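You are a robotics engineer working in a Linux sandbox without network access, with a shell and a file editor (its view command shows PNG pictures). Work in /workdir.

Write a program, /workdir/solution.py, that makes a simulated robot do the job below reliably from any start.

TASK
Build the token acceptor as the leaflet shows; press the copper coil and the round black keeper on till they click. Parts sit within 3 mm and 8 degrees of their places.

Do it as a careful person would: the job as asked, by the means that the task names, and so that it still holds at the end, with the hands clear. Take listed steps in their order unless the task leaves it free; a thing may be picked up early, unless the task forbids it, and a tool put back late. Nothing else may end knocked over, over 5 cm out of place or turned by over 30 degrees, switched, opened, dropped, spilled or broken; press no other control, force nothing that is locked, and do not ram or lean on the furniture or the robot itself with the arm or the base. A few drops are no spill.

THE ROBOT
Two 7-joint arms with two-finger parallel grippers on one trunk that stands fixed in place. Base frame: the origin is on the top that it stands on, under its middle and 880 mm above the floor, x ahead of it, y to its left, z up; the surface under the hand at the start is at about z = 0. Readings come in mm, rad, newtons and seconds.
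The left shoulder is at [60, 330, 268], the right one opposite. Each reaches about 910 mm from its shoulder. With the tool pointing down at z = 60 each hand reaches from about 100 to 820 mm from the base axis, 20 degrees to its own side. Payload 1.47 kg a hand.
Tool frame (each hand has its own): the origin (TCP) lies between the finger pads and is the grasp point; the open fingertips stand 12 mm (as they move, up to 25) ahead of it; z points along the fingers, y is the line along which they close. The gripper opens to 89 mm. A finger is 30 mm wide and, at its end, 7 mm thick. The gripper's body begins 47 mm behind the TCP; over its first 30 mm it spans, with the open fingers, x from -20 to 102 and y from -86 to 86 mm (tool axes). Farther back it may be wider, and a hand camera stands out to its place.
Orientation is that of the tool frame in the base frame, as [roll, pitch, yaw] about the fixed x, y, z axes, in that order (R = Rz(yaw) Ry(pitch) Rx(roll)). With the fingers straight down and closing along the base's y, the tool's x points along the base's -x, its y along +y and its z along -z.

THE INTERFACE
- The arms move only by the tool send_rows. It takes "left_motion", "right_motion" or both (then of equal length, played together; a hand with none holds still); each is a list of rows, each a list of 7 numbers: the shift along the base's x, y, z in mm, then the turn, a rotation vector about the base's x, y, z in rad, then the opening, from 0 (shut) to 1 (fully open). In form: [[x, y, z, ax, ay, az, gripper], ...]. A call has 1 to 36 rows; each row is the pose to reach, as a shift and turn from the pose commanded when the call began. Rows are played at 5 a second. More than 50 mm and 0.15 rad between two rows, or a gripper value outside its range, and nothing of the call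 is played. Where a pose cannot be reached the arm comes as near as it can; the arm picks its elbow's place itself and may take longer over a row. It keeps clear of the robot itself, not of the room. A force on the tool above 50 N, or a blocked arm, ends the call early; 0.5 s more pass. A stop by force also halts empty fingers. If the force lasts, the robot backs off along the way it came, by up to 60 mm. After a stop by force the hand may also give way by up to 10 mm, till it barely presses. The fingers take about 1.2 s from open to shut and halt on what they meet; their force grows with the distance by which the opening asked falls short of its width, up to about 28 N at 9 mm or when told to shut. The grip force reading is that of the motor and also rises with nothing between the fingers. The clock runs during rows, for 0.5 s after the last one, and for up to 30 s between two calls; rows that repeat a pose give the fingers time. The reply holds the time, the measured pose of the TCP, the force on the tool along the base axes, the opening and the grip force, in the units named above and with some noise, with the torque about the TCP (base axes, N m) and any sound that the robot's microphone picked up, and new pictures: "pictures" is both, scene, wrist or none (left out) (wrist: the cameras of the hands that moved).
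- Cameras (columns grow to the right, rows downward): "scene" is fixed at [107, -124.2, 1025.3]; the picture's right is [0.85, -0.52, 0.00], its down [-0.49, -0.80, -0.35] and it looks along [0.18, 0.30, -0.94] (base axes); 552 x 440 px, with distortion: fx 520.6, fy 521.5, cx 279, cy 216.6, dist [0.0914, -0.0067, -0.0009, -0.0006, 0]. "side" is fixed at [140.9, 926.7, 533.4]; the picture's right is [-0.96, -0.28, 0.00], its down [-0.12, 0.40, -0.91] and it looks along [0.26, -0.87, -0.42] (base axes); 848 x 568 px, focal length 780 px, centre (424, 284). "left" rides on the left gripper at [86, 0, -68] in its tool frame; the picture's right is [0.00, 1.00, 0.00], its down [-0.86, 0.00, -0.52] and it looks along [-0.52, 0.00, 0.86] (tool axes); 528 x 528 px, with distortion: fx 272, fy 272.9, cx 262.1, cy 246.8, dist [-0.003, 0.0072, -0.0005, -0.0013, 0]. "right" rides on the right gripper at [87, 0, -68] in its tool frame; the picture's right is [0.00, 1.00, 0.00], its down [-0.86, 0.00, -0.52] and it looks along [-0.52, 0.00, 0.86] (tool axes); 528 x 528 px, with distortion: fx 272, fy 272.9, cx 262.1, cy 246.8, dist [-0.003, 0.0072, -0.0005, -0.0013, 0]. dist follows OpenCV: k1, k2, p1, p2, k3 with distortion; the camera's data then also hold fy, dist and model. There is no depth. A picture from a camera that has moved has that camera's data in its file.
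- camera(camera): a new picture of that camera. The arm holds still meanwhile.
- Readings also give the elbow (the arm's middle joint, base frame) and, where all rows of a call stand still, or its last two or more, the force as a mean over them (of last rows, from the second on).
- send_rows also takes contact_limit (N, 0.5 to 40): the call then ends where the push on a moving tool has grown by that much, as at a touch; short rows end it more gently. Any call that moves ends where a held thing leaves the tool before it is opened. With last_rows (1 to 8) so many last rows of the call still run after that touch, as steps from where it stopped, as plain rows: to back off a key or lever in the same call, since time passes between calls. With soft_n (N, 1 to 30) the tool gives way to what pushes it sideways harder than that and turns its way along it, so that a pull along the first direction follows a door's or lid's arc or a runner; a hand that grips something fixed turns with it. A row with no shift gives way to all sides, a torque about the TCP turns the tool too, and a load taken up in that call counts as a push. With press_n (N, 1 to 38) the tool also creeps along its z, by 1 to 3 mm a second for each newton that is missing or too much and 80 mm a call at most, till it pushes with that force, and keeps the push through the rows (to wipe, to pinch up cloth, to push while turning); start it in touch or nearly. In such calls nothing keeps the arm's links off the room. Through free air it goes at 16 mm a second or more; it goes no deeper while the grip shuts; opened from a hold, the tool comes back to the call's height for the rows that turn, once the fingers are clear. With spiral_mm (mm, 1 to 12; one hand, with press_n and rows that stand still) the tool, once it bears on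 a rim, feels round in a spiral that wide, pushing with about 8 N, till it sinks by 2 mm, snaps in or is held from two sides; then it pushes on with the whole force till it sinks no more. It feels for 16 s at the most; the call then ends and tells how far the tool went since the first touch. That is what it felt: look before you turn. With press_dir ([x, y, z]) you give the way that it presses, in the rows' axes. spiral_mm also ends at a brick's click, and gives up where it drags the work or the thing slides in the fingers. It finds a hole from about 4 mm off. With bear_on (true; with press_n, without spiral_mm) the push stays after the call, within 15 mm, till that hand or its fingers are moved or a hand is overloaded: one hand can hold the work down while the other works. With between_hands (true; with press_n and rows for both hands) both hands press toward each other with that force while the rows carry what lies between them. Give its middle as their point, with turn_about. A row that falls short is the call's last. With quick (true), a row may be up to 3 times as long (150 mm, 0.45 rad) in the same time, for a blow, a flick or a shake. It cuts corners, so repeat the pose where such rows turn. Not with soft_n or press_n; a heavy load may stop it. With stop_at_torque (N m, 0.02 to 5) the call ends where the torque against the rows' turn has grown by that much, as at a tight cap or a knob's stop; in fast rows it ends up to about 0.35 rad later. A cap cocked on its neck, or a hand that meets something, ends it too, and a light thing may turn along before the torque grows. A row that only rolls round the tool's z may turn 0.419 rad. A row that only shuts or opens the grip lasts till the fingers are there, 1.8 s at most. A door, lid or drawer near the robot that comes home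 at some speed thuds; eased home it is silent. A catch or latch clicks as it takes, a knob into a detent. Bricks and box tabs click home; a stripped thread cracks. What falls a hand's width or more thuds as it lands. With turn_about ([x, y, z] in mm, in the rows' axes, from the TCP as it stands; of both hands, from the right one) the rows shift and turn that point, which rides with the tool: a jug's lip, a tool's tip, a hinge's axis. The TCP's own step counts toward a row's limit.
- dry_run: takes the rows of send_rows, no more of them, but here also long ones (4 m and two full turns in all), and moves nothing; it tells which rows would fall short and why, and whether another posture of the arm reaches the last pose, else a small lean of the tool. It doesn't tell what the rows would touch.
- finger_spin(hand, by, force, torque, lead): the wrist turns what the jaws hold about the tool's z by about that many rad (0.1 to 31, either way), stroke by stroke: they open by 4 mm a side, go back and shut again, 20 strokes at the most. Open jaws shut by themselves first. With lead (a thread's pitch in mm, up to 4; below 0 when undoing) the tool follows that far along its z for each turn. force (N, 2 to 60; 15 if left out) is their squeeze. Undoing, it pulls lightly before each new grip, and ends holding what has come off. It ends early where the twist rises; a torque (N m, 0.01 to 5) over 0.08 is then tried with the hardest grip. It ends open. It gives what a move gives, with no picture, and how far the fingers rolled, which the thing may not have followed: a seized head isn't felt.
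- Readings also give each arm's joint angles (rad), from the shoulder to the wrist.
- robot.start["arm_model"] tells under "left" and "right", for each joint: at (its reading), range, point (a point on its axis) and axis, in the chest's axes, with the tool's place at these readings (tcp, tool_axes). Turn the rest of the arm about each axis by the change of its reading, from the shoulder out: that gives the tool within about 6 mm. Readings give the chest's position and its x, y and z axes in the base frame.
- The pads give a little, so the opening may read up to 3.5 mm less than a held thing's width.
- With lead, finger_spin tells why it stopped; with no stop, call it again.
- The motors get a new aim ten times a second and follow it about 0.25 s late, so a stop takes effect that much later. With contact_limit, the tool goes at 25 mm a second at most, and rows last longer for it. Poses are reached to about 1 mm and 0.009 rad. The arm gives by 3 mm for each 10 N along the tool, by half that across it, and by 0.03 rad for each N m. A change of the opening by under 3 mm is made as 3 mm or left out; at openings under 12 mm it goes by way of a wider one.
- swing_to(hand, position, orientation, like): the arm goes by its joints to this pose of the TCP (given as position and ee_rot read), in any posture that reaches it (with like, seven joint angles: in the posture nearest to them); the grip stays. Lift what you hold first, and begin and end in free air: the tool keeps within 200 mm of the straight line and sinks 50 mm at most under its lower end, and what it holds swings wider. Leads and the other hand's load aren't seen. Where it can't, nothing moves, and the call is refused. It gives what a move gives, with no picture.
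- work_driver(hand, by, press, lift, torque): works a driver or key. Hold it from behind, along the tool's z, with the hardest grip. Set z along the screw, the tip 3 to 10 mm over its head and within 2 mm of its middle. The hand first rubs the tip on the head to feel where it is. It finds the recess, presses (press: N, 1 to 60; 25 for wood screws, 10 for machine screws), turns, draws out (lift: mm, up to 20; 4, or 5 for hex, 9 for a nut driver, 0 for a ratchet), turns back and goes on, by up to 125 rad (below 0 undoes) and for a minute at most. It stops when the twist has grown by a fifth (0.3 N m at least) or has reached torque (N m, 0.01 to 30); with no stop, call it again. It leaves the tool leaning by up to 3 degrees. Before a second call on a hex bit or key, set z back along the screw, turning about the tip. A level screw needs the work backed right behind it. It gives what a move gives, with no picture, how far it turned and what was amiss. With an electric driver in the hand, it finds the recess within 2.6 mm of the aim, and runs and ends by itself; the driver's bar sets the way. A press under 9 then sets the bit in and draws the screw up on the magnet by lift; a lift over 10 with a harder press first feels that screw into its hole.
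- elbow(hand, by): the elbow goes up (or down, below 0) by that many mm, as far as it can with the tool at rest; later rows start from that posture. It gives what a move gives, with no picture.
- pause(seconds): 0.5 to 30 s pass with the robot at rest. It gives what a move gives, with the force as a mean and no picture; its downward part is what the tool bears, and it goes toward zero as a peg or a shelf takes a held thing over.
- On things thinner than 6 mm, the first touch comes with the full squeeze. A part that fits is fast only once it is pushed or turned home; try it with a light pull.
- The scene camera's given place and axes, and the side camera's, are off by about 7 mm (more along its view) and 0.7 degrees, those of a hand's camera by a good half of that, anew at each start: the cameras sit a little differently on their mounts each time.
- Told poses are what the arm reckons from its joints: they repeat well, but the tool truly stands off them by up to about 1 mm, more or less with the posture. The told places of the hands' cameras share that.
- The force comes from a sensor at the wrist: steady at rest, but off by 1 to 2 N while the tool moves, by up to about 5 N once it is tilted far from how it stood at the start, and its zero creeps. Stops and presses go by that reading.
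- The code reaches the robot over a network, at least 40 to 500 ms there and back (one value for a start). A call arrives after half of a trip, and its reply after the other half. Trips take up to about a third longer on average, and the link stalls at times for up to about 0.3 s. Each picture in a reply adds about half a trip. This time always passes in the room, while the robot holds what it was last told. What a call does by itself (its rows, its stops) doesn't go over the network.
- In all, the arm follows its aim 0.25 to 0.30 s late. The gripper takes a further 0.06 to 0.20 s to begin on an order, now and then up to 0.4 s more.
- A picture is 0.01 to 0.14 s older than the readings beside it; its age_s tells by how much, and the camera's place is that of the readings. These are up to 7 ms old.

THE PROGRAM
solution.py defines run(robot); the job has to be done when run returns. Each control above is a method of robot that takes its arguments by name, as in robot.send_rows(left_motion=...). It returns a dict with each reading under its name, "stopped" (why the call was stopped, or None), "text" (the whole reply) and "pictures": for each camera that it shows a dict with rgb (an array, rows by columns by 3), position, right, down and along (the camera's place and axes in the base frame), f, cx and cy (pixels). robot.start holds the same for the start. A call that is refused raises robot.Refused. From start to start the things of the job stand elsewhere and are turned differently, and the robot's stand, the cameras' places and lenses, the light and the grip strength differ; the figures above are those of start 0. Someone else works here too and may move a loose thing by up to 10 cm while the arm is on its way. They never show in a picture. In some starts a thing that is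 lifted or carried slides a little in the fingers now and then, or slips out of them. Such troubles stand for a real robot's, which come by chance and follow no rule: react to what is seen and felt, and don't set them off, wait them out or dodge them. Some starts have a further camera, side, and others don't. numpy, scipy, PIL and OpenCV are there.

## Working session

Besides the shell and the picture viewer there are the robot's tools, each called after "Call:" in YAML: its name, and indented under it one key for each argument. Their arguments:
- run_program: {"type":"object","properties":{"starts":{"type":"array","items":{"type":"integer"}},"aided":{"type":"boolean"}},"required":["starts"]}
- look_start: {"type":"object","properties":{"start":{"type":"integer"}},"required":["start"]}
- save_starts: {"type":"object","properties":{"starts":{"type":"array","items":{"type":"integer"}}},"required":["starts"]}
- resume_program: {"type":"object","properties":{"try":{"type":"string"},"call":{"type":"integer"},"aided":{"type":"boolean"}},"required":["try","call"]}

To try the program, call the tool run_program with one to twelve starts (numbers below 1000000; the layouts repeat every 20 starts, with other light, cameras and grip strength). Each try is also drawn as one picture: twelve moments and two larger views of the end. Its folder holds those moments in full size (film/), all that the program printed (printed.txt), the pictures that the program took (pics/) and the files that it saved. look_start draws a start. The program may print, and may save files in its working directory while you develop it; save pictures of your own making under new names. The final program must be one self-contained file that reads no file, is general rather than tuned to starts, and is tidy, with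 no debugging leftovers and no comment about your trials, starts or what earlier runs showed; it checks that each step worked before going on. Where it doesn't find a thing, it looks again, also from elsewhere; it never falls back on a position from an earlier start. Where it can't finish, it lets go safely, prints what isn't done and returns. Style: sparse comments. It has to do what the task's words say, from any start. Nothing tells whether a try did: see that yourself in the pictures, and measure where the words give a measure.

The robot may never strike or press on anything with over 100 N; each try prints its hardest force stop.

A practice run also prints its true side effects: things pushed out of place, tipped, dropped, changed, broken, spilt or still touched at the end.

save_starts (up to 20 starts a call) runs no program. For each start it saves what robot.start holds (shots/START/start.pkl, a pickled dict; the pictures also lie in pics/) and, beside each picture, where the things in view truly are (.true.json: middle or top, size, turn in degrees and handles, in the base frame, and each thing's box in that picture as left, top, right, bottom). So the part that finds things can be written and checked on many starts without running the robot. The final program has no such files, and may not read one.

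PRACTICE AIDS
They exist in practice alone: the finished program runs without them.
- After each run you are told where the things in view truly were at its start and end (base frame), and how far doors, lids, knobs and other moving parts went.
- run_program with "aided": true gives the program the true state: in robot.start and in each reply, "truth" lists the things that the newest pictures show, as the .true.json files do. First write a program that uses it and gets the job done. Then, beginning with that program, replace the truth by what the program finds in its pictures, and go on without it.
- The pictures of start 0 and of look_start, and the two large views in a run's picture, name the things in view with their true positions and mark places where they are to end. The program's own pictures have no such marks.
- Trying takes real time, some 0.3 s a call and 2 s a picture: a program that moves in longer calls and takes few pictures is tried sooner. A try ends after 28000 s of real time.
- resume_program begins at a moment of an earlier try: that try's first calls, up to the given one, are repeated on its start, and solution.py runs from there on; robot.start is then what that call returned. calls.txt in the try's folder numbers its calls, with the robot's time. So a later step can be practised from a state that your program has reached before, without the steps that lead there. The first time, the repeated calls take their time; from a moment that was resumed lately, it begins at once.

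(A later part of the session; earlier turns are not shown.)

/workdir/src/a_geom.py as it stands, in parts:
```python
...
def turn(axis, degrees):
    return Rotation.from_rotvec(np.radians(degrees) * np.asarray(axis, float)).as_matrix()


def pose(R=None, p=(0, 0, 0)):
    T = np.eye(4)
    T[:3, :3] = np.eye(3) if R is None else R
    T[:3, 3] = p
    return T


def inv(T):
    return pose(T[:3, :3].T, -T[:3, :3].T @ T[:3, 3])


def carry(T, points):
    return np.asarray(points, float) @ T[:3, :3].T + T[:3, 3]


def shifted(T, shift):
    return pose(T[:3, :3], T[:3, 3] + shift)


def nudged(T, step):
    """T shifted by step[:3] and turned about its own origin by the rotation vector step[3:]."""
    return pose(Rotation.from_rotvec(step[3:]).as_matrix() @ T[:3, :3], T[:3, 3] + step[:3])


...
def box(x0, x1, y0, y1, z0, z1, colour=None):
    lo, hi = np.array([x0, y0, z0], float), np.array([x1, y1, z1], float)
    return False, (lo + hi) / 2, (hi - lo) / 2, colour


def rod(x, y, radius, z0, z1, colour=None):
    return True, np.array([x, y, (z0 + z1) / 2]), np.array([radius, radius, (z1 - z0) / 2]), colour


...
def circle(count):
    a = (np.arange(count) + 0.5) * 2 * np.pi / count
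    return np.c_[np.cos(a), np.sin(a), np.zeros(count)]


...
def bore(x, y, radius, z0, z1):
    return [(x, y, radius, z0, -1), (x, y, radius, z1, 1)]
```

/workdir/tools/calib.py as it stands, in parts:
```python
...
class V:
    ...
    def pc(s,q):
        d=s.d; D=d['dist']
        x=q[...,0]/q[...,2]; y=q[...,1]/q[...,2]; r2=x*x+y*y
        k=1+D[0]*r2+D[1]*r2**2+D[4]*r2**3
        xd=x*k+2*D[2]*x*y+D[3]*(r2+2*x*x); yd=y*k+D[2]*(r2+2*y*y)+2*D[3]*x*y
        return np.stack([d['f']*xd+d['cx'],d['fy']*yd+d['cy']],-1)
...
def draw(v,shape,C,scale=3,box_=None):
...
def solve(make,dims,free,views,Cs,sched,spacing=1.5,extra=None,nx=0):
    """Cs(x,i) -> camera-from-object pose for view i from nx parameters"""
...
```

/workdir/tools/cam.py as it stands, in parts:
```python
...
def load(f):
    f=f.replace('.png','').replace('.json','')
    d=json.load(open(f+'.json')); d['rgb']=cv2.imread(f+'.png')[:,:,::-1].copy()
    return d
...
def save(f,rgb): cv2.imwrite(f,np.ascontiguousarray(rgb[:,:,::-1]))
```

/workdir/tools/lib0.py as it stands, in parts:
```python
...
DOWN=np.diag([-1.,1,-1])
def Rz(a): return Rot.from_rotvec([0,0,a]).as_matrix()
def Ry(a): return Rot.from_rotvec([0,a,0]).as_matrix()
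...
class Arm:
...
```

View /workdir/out/a.png

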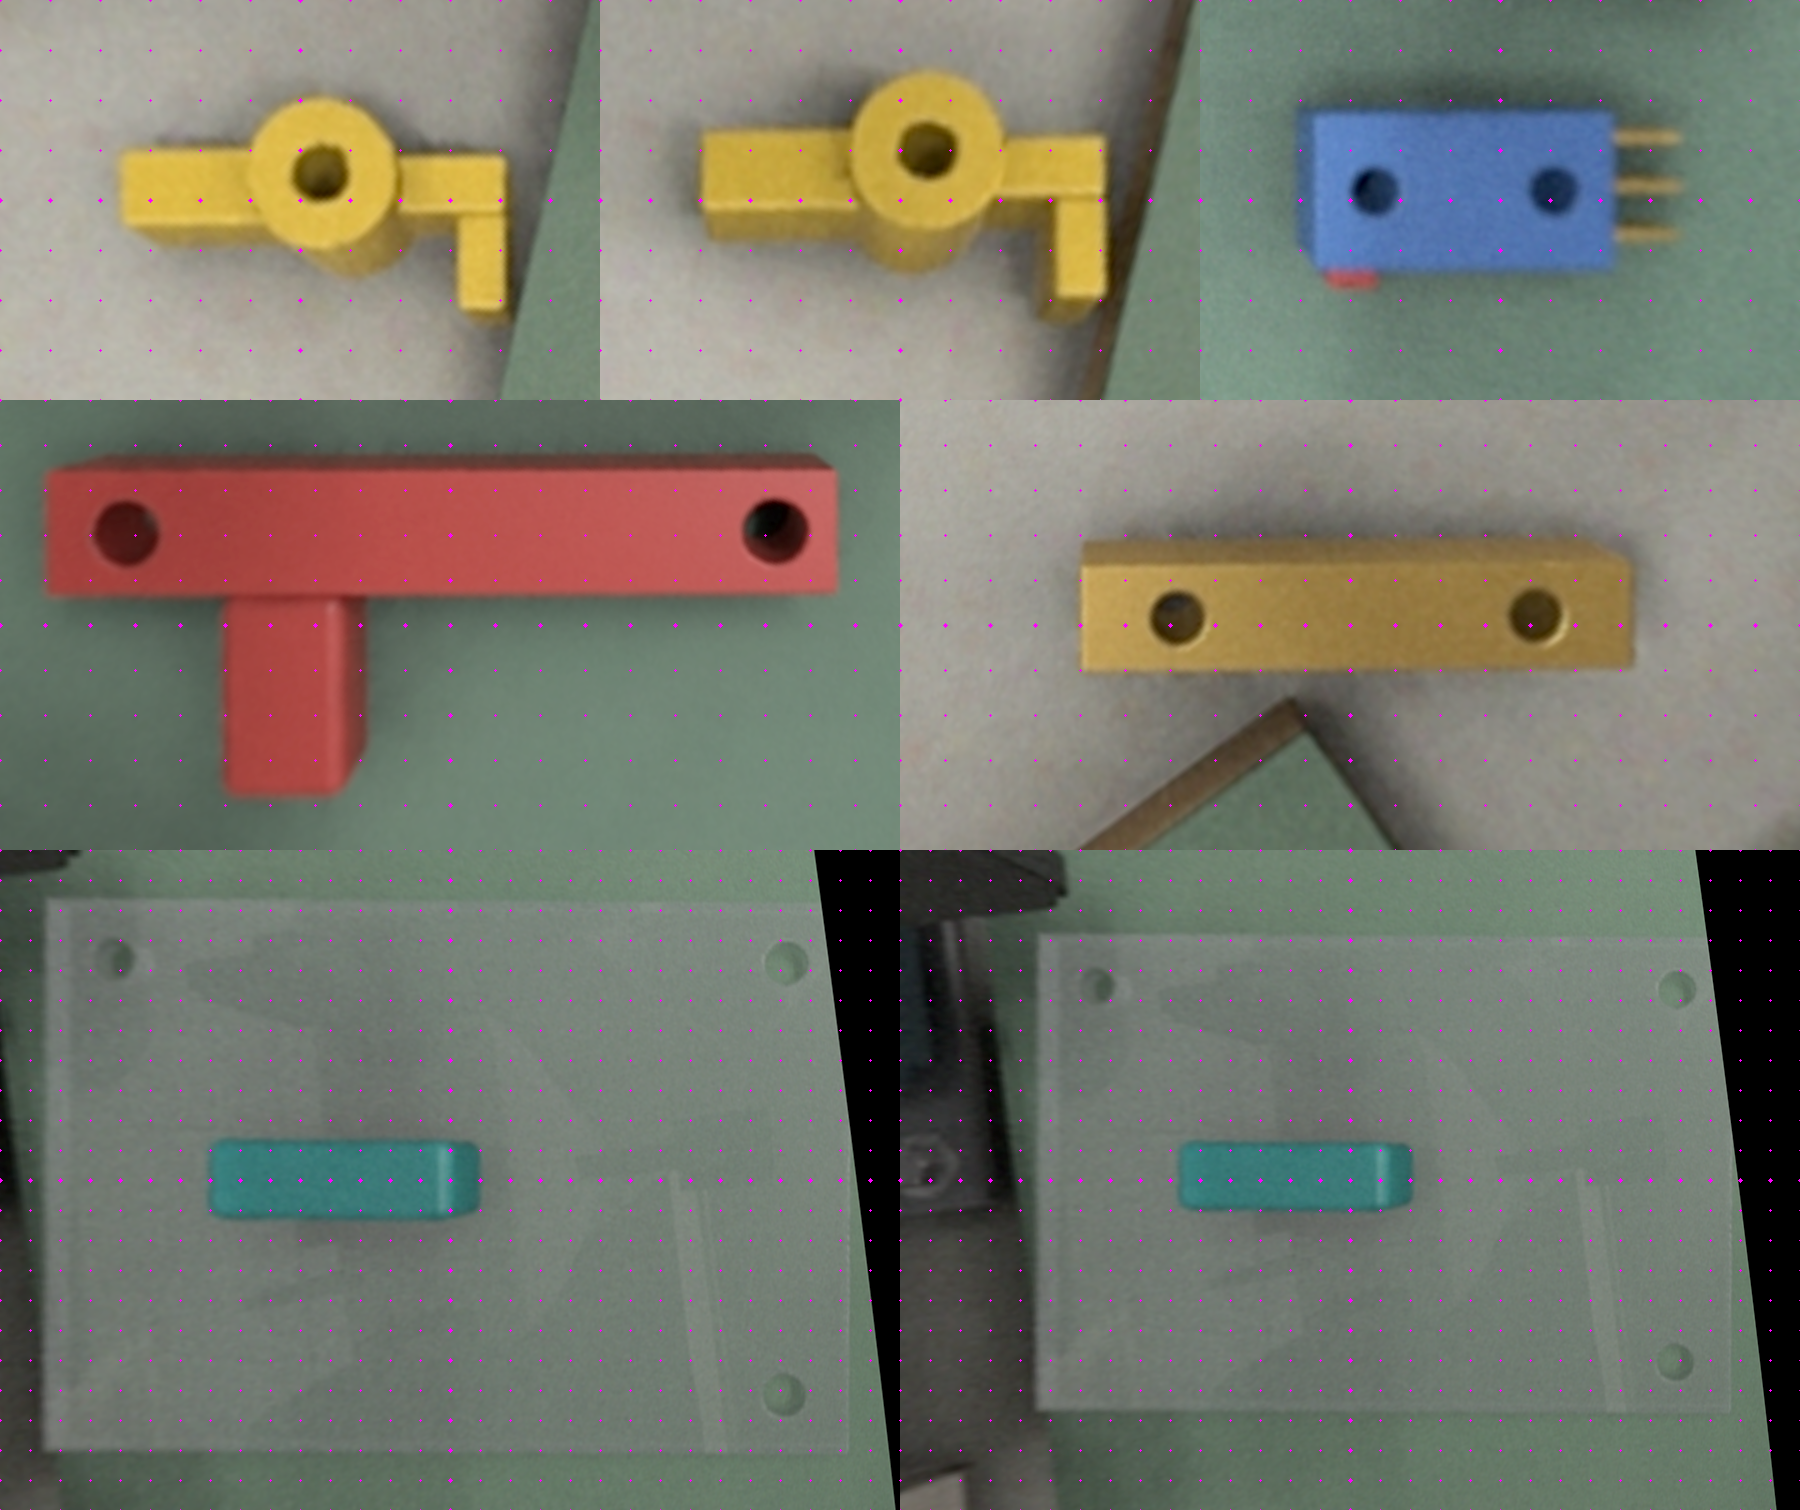

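```bash
cd /workdir; cat > tools/cal_parts2.py <<'E'
from calib import *
import pickle
C=pickle.load(open('out/cams.pkl','rb'))
a='runs/004_start0'; b='runs/004_start14'
def views_of(run,c,maxd=175,before=1000):
    out=[]
    for f in sorted(glob.glob(run+'/pics/*_left.png')+glob.glob(run+'/pics/*_right.png')):
        if int(f.split('/')[-1][:3])>before: continue
        import json; p=json.load(open(f[:-4]+'.json'))['position']
        if np.linalg.norm(np.array(p)-c)>maxd: continue
        v=V(f); v.T=v.told@C[run,f.split('_')[-1][:-4]]
        q=carry(inv(v.T),c); u=v.pc(q)
        if q[2]>30 and 30<u[0]<500 and 20<u[1]<270: out.append(v)
    return out
def go(name,make,D,cases):
    views=[];Ws=[]
    for run,W,kw in cases:
        vs=views_of(run,W[:3,3],**kw); views+=vs; Ws+=[W]*len(vs)
    n=len(views); ids={}
    for W in Ws: ids.setdefault(id(W),len(ids))
    m=len(ids)
    def Cs(x,i):
        k=ids[id(Ws[i])]
        return inv(shifted(views[i].T,x[6*m+3*i:6*m+3*i+3]))@nudged(Ws[i],x[6*k:6*k+6]*[1,1,1,.01,.01,.01])
    pw=np.r_[np.tile([0,0,0,1000,1000,0],m),np.full(3*n,10.)]
    x,d,S=solve(make,D,list(D),views,Cs,[(6,4,0),(5,3,0),(4,3,0),(4,2,1),(3,2,1),(3,1.5,1),(2,1,1),(2,1,1)],extra=pw,nx=len(pw),spacing=0.8)
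    print(name,n,np.round(x[:6*m],2),{k:round(float(v),2) for k,v in d.items()})
    ims=[]
    for i in np.linspace(0,n-1,6).astype(int):
        c=views[i].pc(Cs(x,i)[:3,3]); r=S.radius*1.1*272/Cs(x,i)[2,3]
        ims.append(cv2.resize(draw(views[i],S,Cs(x,i),300/r/2,(c[0]-r,c[1]-r,c[0]+r,c[1]+r)),(300,300)))
    return np.hstack(ims)
def P(c,yaw,off=(0,0,0)): return pose(turn(Z,yaw),np.array(c)+turn(Z,yaw)@off)
rows=[]
rows.append(go('rocker',lambda d:([rod(0,0,d['R'],-7,d['H']),box(d['t0'],-6,-d['tw'],d['tw'],d['tz0'],d['tz1']),box(6,d['a1'],-d['aw'],d['aw'],d['az0'],d['az1']),box(d['h0'],d['a1'],d['hy'],-d['aw'],d['az0'],d['hz1'])],bore(0,0,d['r'],-7,d['H'])),
  dict(R=7.5,H=7,t0=-22,tw=4,tz0=-7,tz1=2,a1=18,aw=3,az0=-7,az1=2,hz1=2,h0=13,hy=-13,r=3),[(b,P((263,133,7),-77,(2,2.8,0)),{}),(a,P((386,292,7),-138,(2,2.8,0)),{})]))
rows.append(go('switch',lambda d:([box(-d['l'],d['l'],-d['w'],d['w'],-6,d['H'])]+[box(d['l'],d['t1'],y*d['ty']-d['tw'],y*d['ty']+d['tw'],d['tz0'],d['tz1']) for y in (-1,0,1)]+[box(d['b0'],d['b1'],d['by'],-d['w'],d['bz0'],d['bz1'])],bore(d['h1'],0,d['r'],-6,d['H'])+bore(d['h2'],0,d['r'],-6,d['H'])),
  dict(l=15,w=8,H=6,t1=23,ty=5,tw=0.6,tz0=-3,tz1=3,b0=-13,b1=-8,by=-10.5,bz0=-2.5,bz1=2.5,h1=-9,h2=9,r=2.5),[(b,P((297,-182,18),16,(-4,1.3,0)),{}),(a,P((398,-133,6),176,(-4,1.3,0)),{})]))
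rows.append(go('rail',lambda d:([box(-d['l'],d['l'],-d['w'],d['w'],-6,d['H'])],bore(d['h1'],0,d['r'],-6,d['H'])+bore(d['h2'],0,d['r'],-6,d['H'])),
  dict(l=31,w=6,H=6,h1=-20,h2=20,r=3),[(b,P((158,122,6),54),{})]))
rows.append(go('lever',lambda d:([box(d['x0'],d['x1'],-d['w'],d['w'],-5.5,d['H']),box(d['t0'],d['t1'],d['ty'],-d['w'],d['tz0'],d['tz1'])],bore(-36,0,d['r'],-5.5,d['H'])+bore(d['h2'],0,d['r'],-5.5,d['H'])),
  dict(x0=-45,x1=43,w=7,H=5.5,t0=-26,t1=-12,ty=-30,tz0=-5.5,tz1=5.5,h2=36,r=3.5),[(a,P((310,206,17.5),178,(1,11.5,0)),dict(before=23,maxd=230))]))
rows.append(go('coil',lambda d:([rod(0,0,d['R'],d['f1'],d['H']),rod(0,0,d['c'],d['f0'],d['f1']),rod(0,0,d['R'],-7.5,d['f0'])],bore(0,0,d['r'],-7.5,d['H'])),
  dict(R=11,H=7.5,f1=6.3,f0=-6.3,c=10.3,r=3.3),[(a,P((283,282,7.5),0),{}),(b,P((307,79,19.5),0),{})]))
rows.append(go('keeper',lambda d:([rod(0,0,d['R'],-8,d['H'])],[(0,0,d['r'],d['H'],1)]),dict(R=8,H=8,r=3.3),[(b,P((347,-302,8),0),dict(maxd=200))]))
save('out/a.png',np.vstack(rows))
im=go('plate',lambda d:([box(-d['l'],d['l'],-d['w'],d['w'],0,d['H']),box(d['x0'],d['x1'],-d['hw'],d['hw'],d['H'],d['hz'])],[(x,y,d['r'],d['H'],1) for x,y in ((-56,36),(56,36),(56,-36))]),dict(l=67,w=46,H=3,x0=-28,x1=8,hw=6,hz=19,r=3.6),[(a,P((400,-16,12),173),dict(maxd=260)),(b,P((406,-154,12),-81),dict(maxd=240))])
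save('out/a.png',np.vstack(rows+[im]))
E
OMP_NUM_THREADS=1 python3 tools/cal_parts2.py | grep -v med
```

```text
rocker 7 [-0.02 -0.18  0.81 -0.   -0.    1.36 -0.11  0.8   0.3   0.   -0.    0.8 ] {'R': 7.44, 'H': 6.22, 't0': -21.82, 'tw': 3.89, 'tz0': -6.56, 'tz1': 2.25, 'a1': 17.88, 'aw': 2.81, 'az0': -7.07, 'az1': 2.22, 'hz1': 2.28, 'h0': 13.13, 'hy': -12.91, 'r': 2.82}
switch 7 [ 0.61 -0.1   0.08  0.   -0.    0.49 -0.85 -0.24 -0.14 -0.   -0.   -0.05] {'l': 14.93, 'w': 7.82, 'H': 5.44, 't1': 22.63, 'ty': 5.01, 'tw': 0.68, 'tz0': -2.54, 'tz1': 2.89, 'b0': -12.93, 'b1': -8.19, 'by': -10.38, 'bz0': -3.18, 'bz1': 2.59, 'h1': -9.04, 'h2': 8.91, 'r': 2.28}
rail 5 [-0.32  0.2   0.86 -0.   -0.    0.6 ] {'l': 30.55, 'w': 5.8, 'H': 5.91, 'h1': -20.01, 'h2': 19.66, 'r': 2.97}
lever 3 [ 1.49  0.92 -1.12 -0.   -0.    0.22] {'x0': -44.97, 'x1': 43.2, 'w': 6.86, 'H': 5.95, 't0': -25.77, 't1': -12.31, 'ty': -29.85, 'tz0': -4.16, 'tz1': 4.8, 'h2': 36.29, 'r': 3.62}
coil 9 [ 0.15  0.87 -0.26  0.    0.    0.   -0.4  -0.66  1.18 -0.   -0.   -0.  ] {'R': 11.02, 'H': 6.59, 'f1': 5.78, 'f0': -7.53, 'c': 11.0, 'r': 3.38}
keeper 3 [ 0.11 -0.28  2.55  0.   -0.    0.  ] {'R': 7.86, 'H': 5.42, 'r': 3.26}
plate 4 [-0.47  0.13 -0.23  0.   -0.   -0.57  0.85 -0.67  0.05 -0.   -0.   -1.31] {'l': 66.73, 'w': 45.87, 'H': 4.03, 'x0': -29.44, 'x1': 5.34, 'hw': 5.58, 'hz': 17.65, 'r': 3.51}
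```

View /workdir/out/a.png

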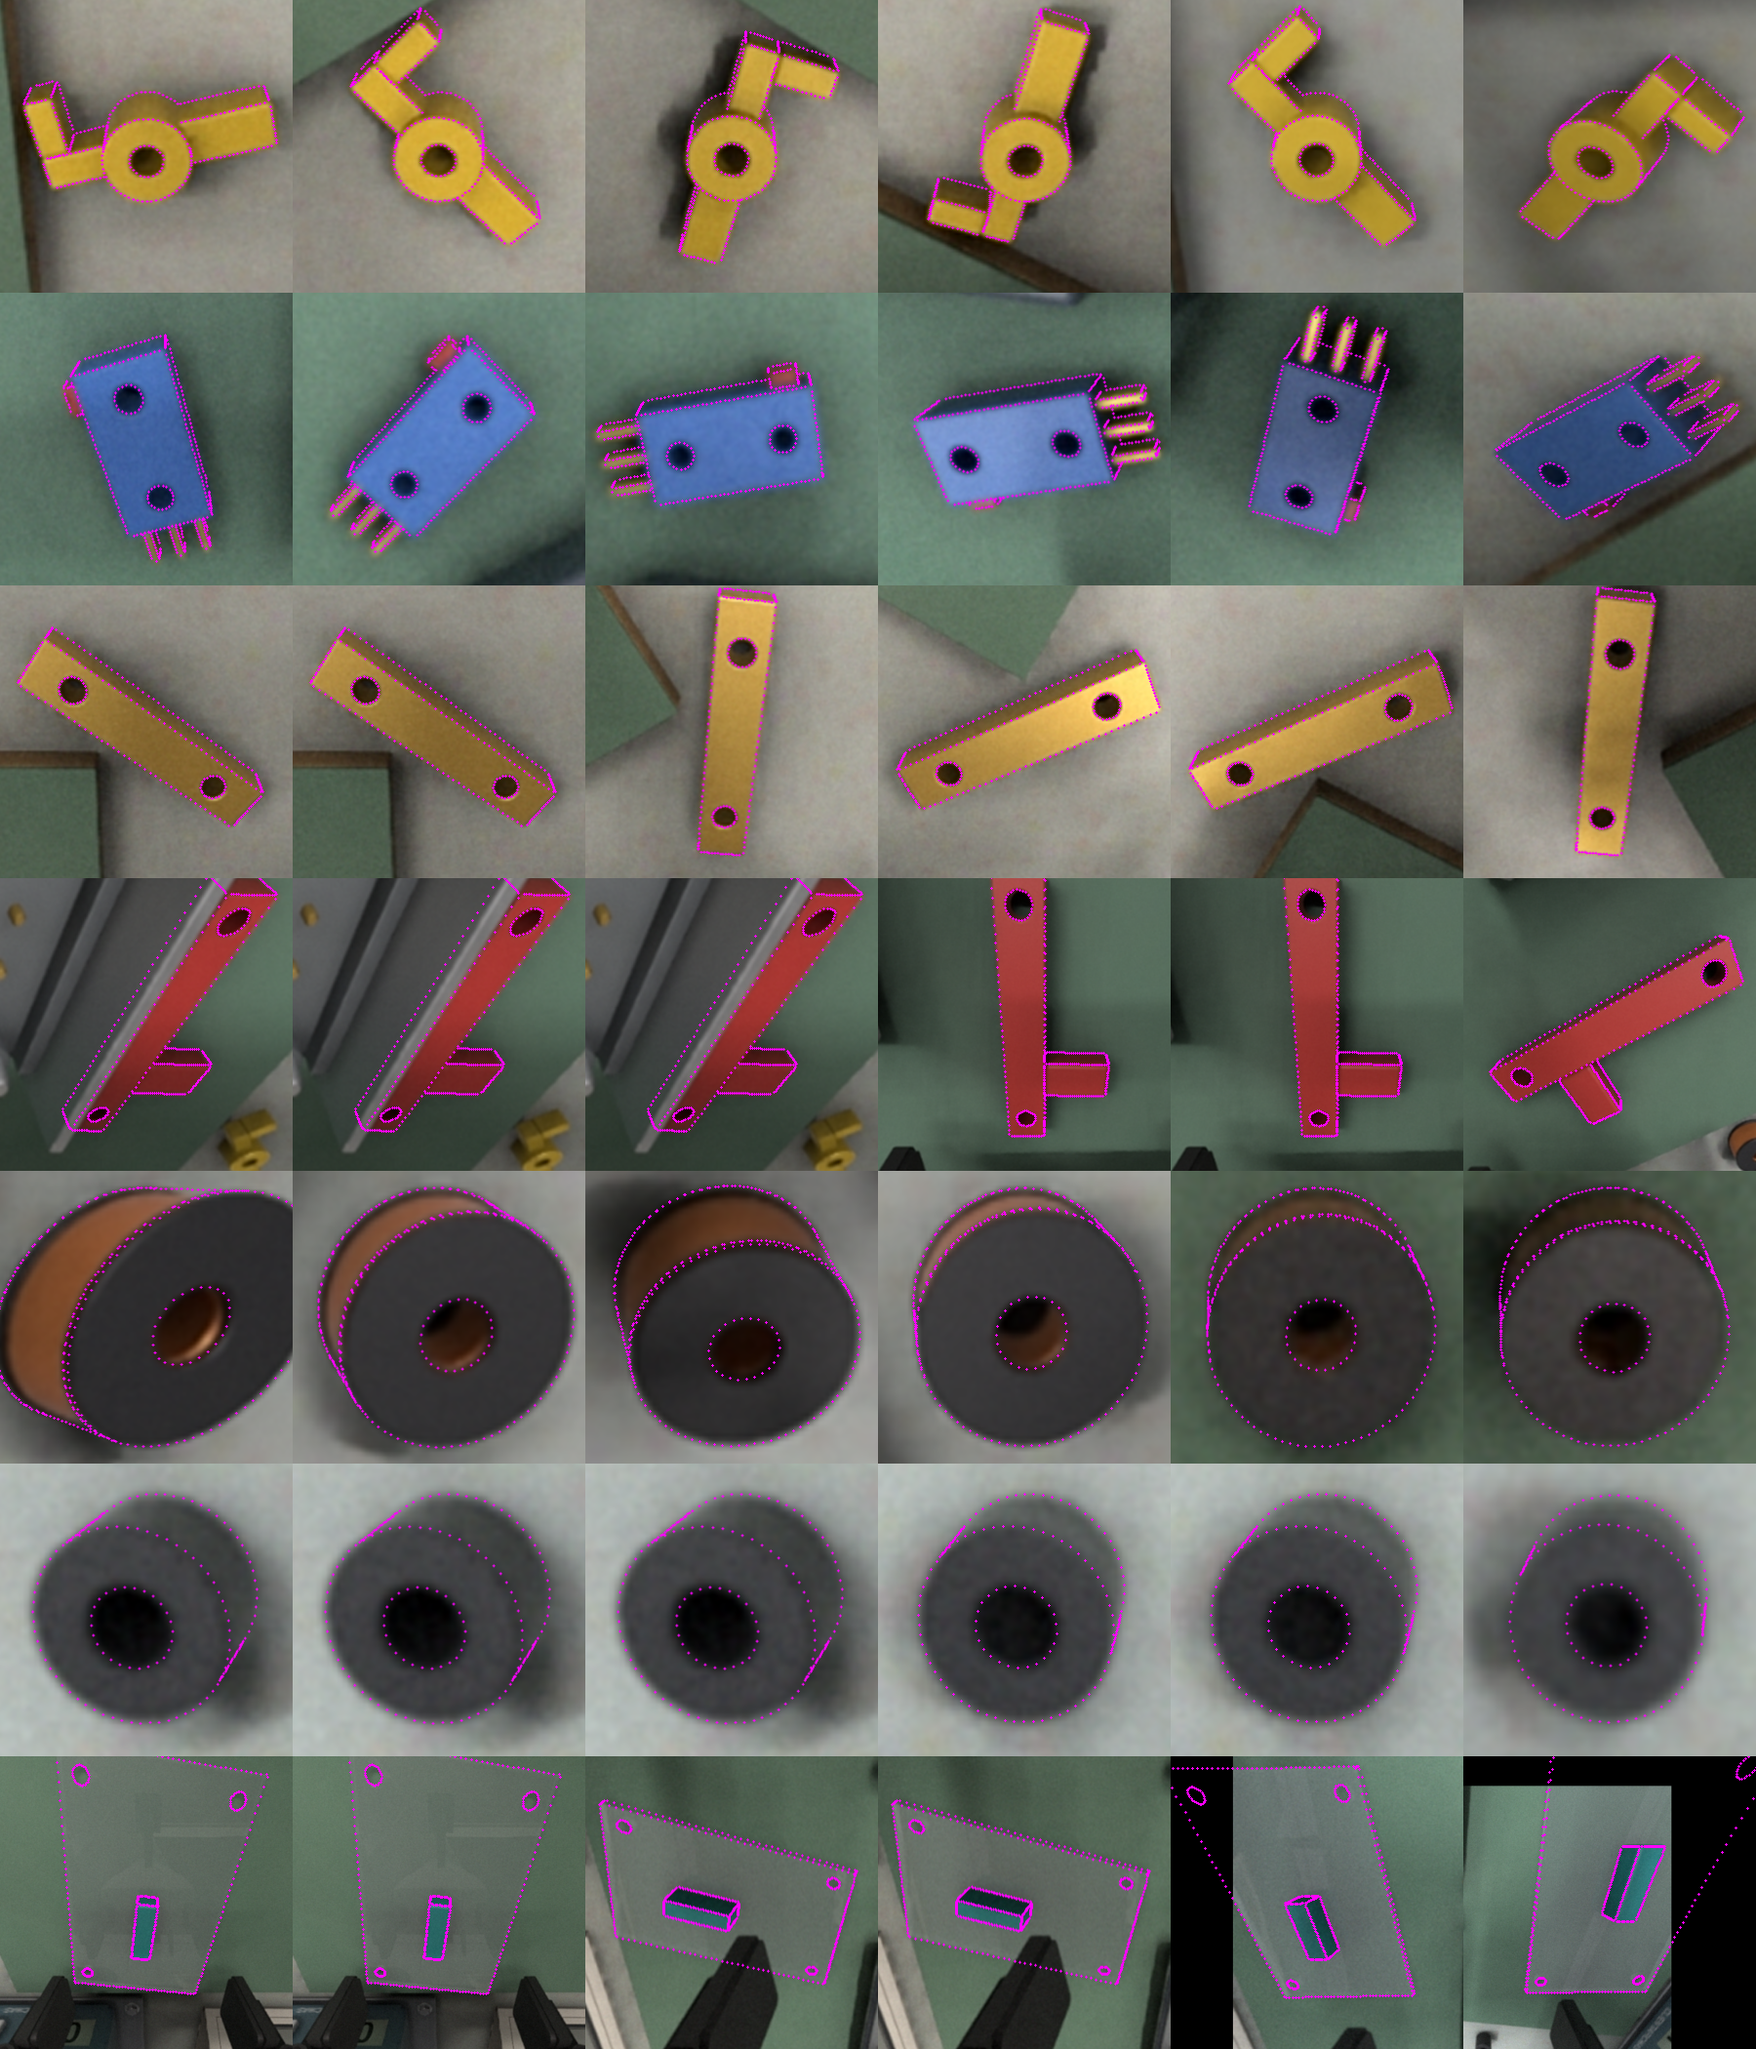

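```bash
cd /workdir; cat tools/lib0.py > solution.py; cat >> solution.py <<'E'
def run(robot):
    L=Arm(robot,'left'); Rr=Arm(robot,'right')
    L.go([280,300,200],DOWN); Rr.go([280,-200,160],DOWN)
    R=Rz(-np.pi/2)@Ry(-np.radians(50))@DOWN
    L.go([280,130,220],R,hold=2)
    r=Rr.go([280,-30,130],DOWN,hold=2)
    print(r['text'])
    for yaw in (0,-90):
        for g in (1,0.5,0.2,0):
            r=Rr.go(None,Rz(np.radians(yaw))@DOWN,g=g,hold=8)
            p=robot.camera(camera='left'); p=robot.camera(camera='right')
            print('G',yaw,g,r['right_position'],r['right_ee_rot'],r['right_finger_gap'],r['right_grip_force'])
    L.go([280,300,220],R); L.go(None,DOWN)
    Rr.go([300,-120,120],DOWN,g=1)
    print(robot.dry_run(right_motion=[[0,0,0,0,0,2.2,1]])['text'])
    print(robot.dry_run(right_motion=[[0,0,0,0,0,-3.0,1]]))
    r=Rr.go([300,-120,120],Rz(2.2)@DOWN); print(r['text'])
    r=robot.elbow(hand='right',by=50); print(r['text'])
    r=robot.swing_to(hand='right',position=[300,-120,150],orientation=[3.1416,0,-3.1416+2.6]); print(r['text'])
    r=robot.swing_to(hand='right',position=[300,-200,150],orientation=[3.1416,0,-3.1416]); print(r['text'])
E
```

```text
(no output)
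```

Call:
run_program:
  starts: [0]

```text
start 0: the program ran to its end; ended at 57 s after 37 calls; force stops 0; side effects: none; picture: runs/005_start0/film.png
truly, at the start (base frame, mm): token rail middle [147.0, 31.0, 14.0], turned 153.0 degrees; slug magnet middle [145.0, -89.0, 8.0], turned -8.0 degrees; weighing rocker middle [386.0, 292.0, 7.0], turned -138.0 degrees; credit switch middle [398.0, -133.0, 6.0], turned 176.0 degrees; gate plate middle [400.0, -16.0, 22.0], turned 173.0 degrees; return lever middle [310.0, 206.0, 18.0], turned 88.0 degrees; lockout coil middle [283.0, 282.0, 8.0], turned -131.0 degrees; lever keeper middle [314.0, -112.0, 20.0], turned 55.0 degrees; order card middle [445.0, 90.0, 541.0], turned -180.0 degrees; sponge middle [467.0, -18.0, 556.0]; token acceptor chassis middle [255.0, 72.0, 49.0], turned -90.0 degrees; clothes peg jaw middle [526.0, 119.0, 549.0], turned to -0.0 degrees (shut 0.0, open 16.0); clothes peg middle [534.0, 115.0, 549.0], turned -88.0 degrees; token acceptor work board middle [320.0, 70.0, 6.0], turned -90.0 degrees; clothes peg jaw middle [551.0, 120.0, 549.0], turned to -0.0 degrees (shut 0.0, open 16.0); clothes peg middle [558.0, 116.0, 549.0], turned -93.0 degrees
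truly, at the end (base frame, mm): token rail middle [147.0, 31.0, 14.0], turned 153.0 degrees; slug magnet middle [145.0, -89.0, 8.0], turned -8.0 degrees; weighing rocker middle [386.0, 292.0, 7.0], turned -138.0 degrees; credit switch middle [398.0, -133.0, 6.0], turned 176.0 degrees; gate plate middle [400.0, -16.0, 22.0], turned 173.0 degrees; return lever middle [310.0, 206.0, 18.0], turned 88.0 degrees; lockout coil middle [283.0, 282.0, 8.0], turned -131.0 degrees; lever keeper middle [314.0, -112.0, 20.0], turned 55.0 degrees; token acceptor chassis middle [255.0, 72.0, 49.0], turned -90.0 degrees; token counter switch middle [485.0, -173.0, 29.0], turned to -0.0 degrees (shut 0.0, open 40.0); counter zero key middle [492.0, -138.0, 33.0], slid to -0.0 (shut 0.0, open 3.0); token acceptor work board middle [320.0, 70.0, 6.0], turned -90.0 degrees; token counter weighing pan middle [570.0, -120.0, 85.0], slid to 0.0 (shut -2.0, open 24.0); print key middle [502.0, -420.0, 98.0], slid to -0.0 (shut 0.0, open 3.0); wash card middle [360.0, -470.0, 1.0], turned -98.0 degrees; ticket printer switch middle [460.0, -462.0, 78.0], turned to 40.0 degrees (shut 0.0, open 40.0)
truly, parts that move: clothes peg jaw turns from 0 (shut) to 16 (open) degrees: -0 at the start, -0 to -0 on the way, -0 at the end; clothes peg jaw turns from 0 (shut) to 16 (open) degrees: -0 at the start, -0 to -0 on the way, -0 at the end; token counter switch turns from 0 (shut) to 40 (open) degrees: -0 at the start, -0 to -0 on the way, -0 at the end; counter zero key slides from 0 (shut) to 3 (open) mm: -0 at the start, -0 to -0 on the way, -0 at the end; token counter weighing pan slides from -2 (shut) to 24 (open) mm: 0 at the start, 0 to 0 on the way, 0 at the end; print key slides from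 0 (shut) to 3 (open) mm: -0 at the start, -0 to -0 on the way, -0 at the end; clothes peg jaw turns from 0 (shut) to 16 (open) degrees: -0 at the start, -0 to -0 on the way, -0 at the end; ticket printer switch turns from 0 (shut) to 40 (open) degrees: 40 at the start, 40 to 40 on the way, 40 at the end
w: [295.1, -477.0, 160.1]
right hand out of reach, approached as far as the arm can: row 13 (row 13: joint 2, 7 at its end (1 is at the shoulder); short by 1.0 mm and 0.087 rad)
right joints allow a turn about the tool's z of: [6.283, 0.0]
chest position: [0.1, -0.1, 268.2]
chest axes: [[1.0, 0.0001, 0.0], [-0.0001, 1.0, 0.0], [0.0, 0.0, 1.0]]
t: 47.2
left_position: [280.6, 175.9, 216.3]
left_ee_rot: [2.92, -0.145, -2.728]
left_ft_force: [-0.1, -0.1, -0.1]
left_ft_torque: [0.02, -0.01, 0.0]
left_finger_gap: 88.7
left_grip_force: 0.0
left_joint angles: [1.66, -0.759, -0.867, 2.45, -0.443, 1.52, -1.637]
left_elbow: [115.9, 502.9, 504.0]
right_position: [299.1, -119.0, 120.2]
right_ee_rot: [-3.141, 0.002, -1.449]
right_ft_force: [0.0, 0.0, -0.2]
right_ft_torque: [0.0, 0.01, 0.0]
right_finger_gap: 88.7
right_grip_force: 0.1
right_joint angles: [2.41, -2.021, -1.117, 2.576, -1.45, 2.187, -3.058]
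right_elbow: [295.2, -478.0, 161.0]
right hand out of reach, approached as far as the arm can: row 1
chest position: [0.1, -0.1, 268.2]
chest axes: [[1.0, 0.0, 0.0], [0.0, 1.0, 0.0], [0.0, 0.0, 1.0]]
t: 53.5
left_position: [280.7, 175.7, 216.3]
left_ee_rot: [2.92, -0.145, -2.728]
left_ft_force: [-0.1, -0.2, -0.2]
left_ft_torque: [0.03, -0.01, 0.0]
left_finger_gap: 88.7
left_grip_force: 0.2
left_joint angles: [1.662, -0.759, -0.869, 2.45, -0.443, 1.518, -1.637]
left_elbow: [115.9, 502.9, 504.0]
right_position: [299.9, -119.8, 149.7]
right_ee_rot: [3.136, 0.0, -0.539]
right_ft_force: [-0.2, 0.7, 0.1]
right_ft_torque: [-0.11, -0.01, 0.0]
right_finger_gap: 88.7
right_grip_force: 0.1
right_joint angles: [1.759, -0.735, -0.993, 2.632, -0.688, 1.087, 1.817]
right_elbow: [136.0, -494.1, 505.0]
chest position: [0.1, -0.1, 268.2]
chest axes: [[1.0, 0.0, 0.0], [0.0, 1.0, 0.0], [0.0, 0.0, 1.0]]
t: 57.0
left_position: [280.7, 175.8, 216.3]
left_ee_rot: [2.92, -0.145, -2.728]
left_ft_force: [-0.2, -0.2, -0.2]
left_ft_torque: [0.04, -0.02, -0.01]
left_finger_gap: 88.7
left_grip_force: 0.0
left_joint angles: [1.66, -0.759, -0.867, 2.45, -0.443, 1.518, -1.637]
left_elbow: [115.9, 502.9, 504.0]
right_position: [299.8, -200.1, 150.2]
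right_ee_rot: [-3.142, 0.002, -3.14]
right_ft_force: [-0.2, 0.2, -0.7]
right_ft_torque: [-0.03, -0.01, 0.0]
right_finger_gap: 88.7
right_grip_force: 0.0
right_joint angles: [1.857, 0.897, -1.883, 2.447, -2.236, -1.237, -0.586]
right_elbow: [46.0, -106.0, 463.0]
chest position: [0.1, -0.1, 268.2]
chest axes: [[1.0, 0.0, 0.0], [0.0, 1.0, 0.0], [0.0, 0.0, 1.0]]
```

```bash
cd /workdir; grep -v "^left_\|^chest\|_ft_" runs/005_start0/printed.txt | cut -c1-420 | head -50; ls runs/005_start0/pics/*.png; python3 -c "
import cv2,numpy as np,glob
fs=sorted(glob.glob('runs/005_start0/pics/*left.png'))[1:]
fr=sorted(glob.glob('runs/005_start0/pics/*right.png'))[1:]
ims=[cv2.rotate(cv2.imread(f),cv2.ROTATE_180)[128:] for f in fs]+[cv2.imread(f)[128:] for f in fr[:4]]
cv2.imwrite('out/a.png',np.vstack([np.hstack(ims[r*4:r*4+4]) for r in range(3)]))
"
```

```text
pos err [ 0.1 44.5 -5.3]
t: 8.0
right_position: [279.3, -29.9, 130.0]
right_ee_rot: [3.142, 0.0, -3.14]
right_mean force: [-0.01, 0.51, -0.15]
right_finger_gap: 88.7
right_grip_force: 0.0
right_joint angles: [0.871, -0.18, 0.07, 2.539, 0.017, 0.78, -2.215]
right_elbow: [57.0, -328.2, 566.1]
right joints allow a turn about the tool's z of: [5.411, -0.873]
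G 0 1 [279.3, -30.2, 130.1] [3.142, 0.0, -3.142] 88.7 0.1
G 0 0.5 [279.3, -30.2, 130.0] [3.142, 0.0, -3.142] 44.9 0.1
G 0 0.2 [279.3, -30.2, 130.0] [3.142, 0.0, -3.142] 17.7 0.0
G 0 0 [279.3, -30.2, 130.0] [3.142, 0.0, -3.142] 0.0 22.6
G -90 1 [280.4, -29.8, 129.9] [-3.14, 0.0, 1.569] 88.7 0.1
G -90 0.5 [280.4, -29.8, 129.9] [-3.14, 0.0, 1.569] 44.5 0.1
G -90 0.2 [280.4, -29.9, 129.8] [-3.14, 0.0, 1.569] 17.3 0.1
G -90 0 [280.4, -29.9, 129.8] [3.141, 0.0, 1.569] 0.0 20.1
pos err [   0.4 -123.2   -4.1]
pos err [   0.7 -124.2   -3.7]
right hand would fall short: row 1 (row 1: joint 2, 7 at its end (1 is at the shoulder); short by 2.0 mm and 0.489 rad; another posture of the arm reaches the last pose)
{'stopped': None, 'text': 'every row is in reach', 'every row is in reach': '', 'pictures': {}}
t: 46.2
right_position: [298.8, -118.5, 119.7]
right_ee_rot: [-3.141, 0.002, -1.447]
right_finger_gap: 88.7
right_grip_force: 0.1
right_joint angles: [2.41, -2.025, -1.119, 2.576, -1.452, 2.187, -3.06]
right_elbow: [295.1, -477.0, 160.1]
right hand out of reach, approached as far as the arm can: row 13 (row 13: joint 2, 7 at its end (1 is at the shoulder); short by 1.0 mm and 0.087 rad)
right joints allow a turn about the tool's z of: [6.283, 0.0]
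t: 47.2
right_position: [299.1, -119.0, 120.2]
right_ee_rot: [-3.141, 0.002, -1.449]
right_finger_gap: 88.7
right_grip_force: 0.1
right_joint angles: [2.41, -2.021, -1.117, 2.576, -1.45, 2.187, -3.058]
right_elbow: [295.2, -478.0, 161.0]
right hand out of reach, approached as far as the arm can: row 1
t: 53.5
right_position: [299.9, -119.8, 149.7]
right_ee_rot: [3.136, 0.0, -0.539]
right_finger_gap: 88.7
right_grip_force: 0.1
right_joint angles: [1.759, -0.735, -0.993, 2.632, -0.688, 1.087, 1.817]
right_elbow: [136.0, -494.1, 505.0]
t: 57.0
right_position: [299.8, -200.1, 150.2]
right_ee_rot: [-3.142, 0.002, -3.14]
right_finger_gap: 88.7
runs/005_start0/pics/000_left.png
runs/005_start0/pics/000_right.png
runs/005_start0/pics/000_scene.png
runs/005_start0/pics/000_side.png
runs/005_start0/pics/007_left.png
runs/005_start0/pics/008_right.png
runs/005_start0/pics/011_left.png
runs/005_start0/pics/012_right.png
runs/005_start0/pics/014_left.png
runs/005_start0/pics/015_right.png
runs/005_start0/pics/018_left.png
runs/005_start0/pics/019_right.png
runs/005_start0/pics/021_left.png
runs/005_start0/pics/023_right.png
runs/005_start0/pics/025_left.png
runs/005_start0/pics/026_right.png
runs/005_start0/pics/029_left.png
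runs/005_start0/pics/030_right.png
runs/005_start0/pics/032_left.png
runs/005_start0/pics/033_right.png
```

View /workdir/out/a.png

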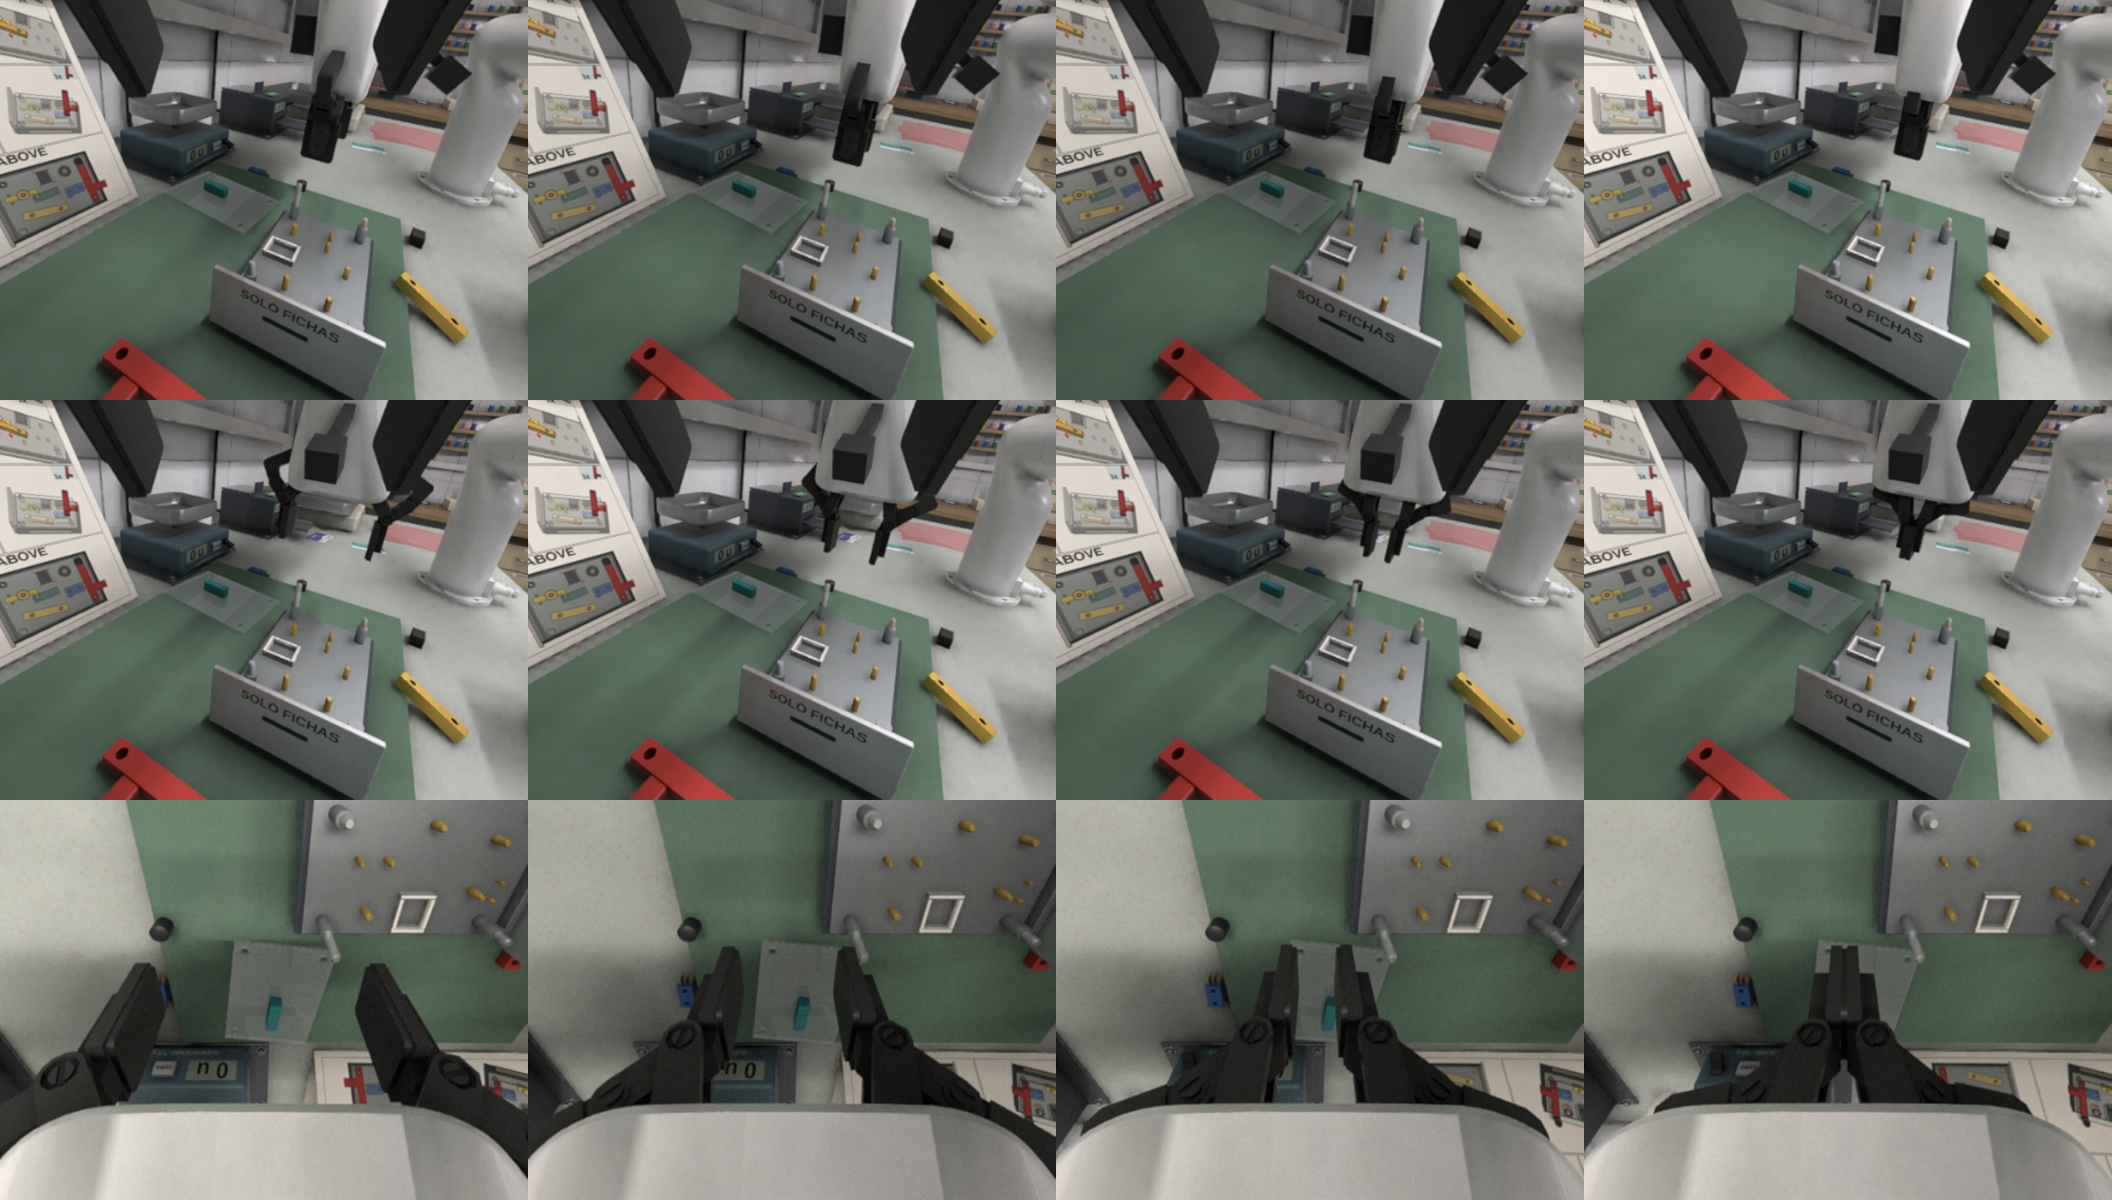

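```bash
cd /workdir; cat > tools/t4.py <<'E'
from calib import *
import pickle
C=pickle.load(open('out/cams.pkl','rb'))
def ortho(f,o,ex,w,h,s,top):
    v=V(f'runs/005_start0/pics/{f}.png'); T=v.told@C['runs/004_start0','left']
    u,vv=np.meshgrid(np.arange(int(w*s))/s-w/2,top-np.arange(int(h*s))/s)
    P=u[...,None]*np.array(ex)+vv[...,None]*Z+o
    uv=v.pc(carry(inv(T),P)).astype(np.float32)
    im=cv2.remap(v.d['rgb'],uv[...,0],uv[...,1],cv2.INTER_CUBIC)
    im=(255*(im/255.)**0.6).astype(np.uint8)
    for x in range(-int(w/2)//10*10,int(w/2)+1,10):
        for y in range(int(top-h)//10*10,int(top)+1,10):
            cv2.circle(im,(int((x+w/2)*s),int((top-y)*s)),2 if x==0 or y==0 else 1,(255,0,255),-1)
    return im
o=np.array([280.4,-29.8,129.9])
r1=np.hstack([ortho(f,o+[0,14,0],X,200,140,4.5,100) for f in ('021_left','025_left')])
r2=np.hstack([ortho('029_left',o+[0,14,0],X,200,140,4.5,100),ortho('018_left',o+[-1,7,0],X,200,140,4.5,100)])
save('out/a.png',np.vstack([r1,r2]))
E
python3 tools/t4.py
```

```text
(no output)
```

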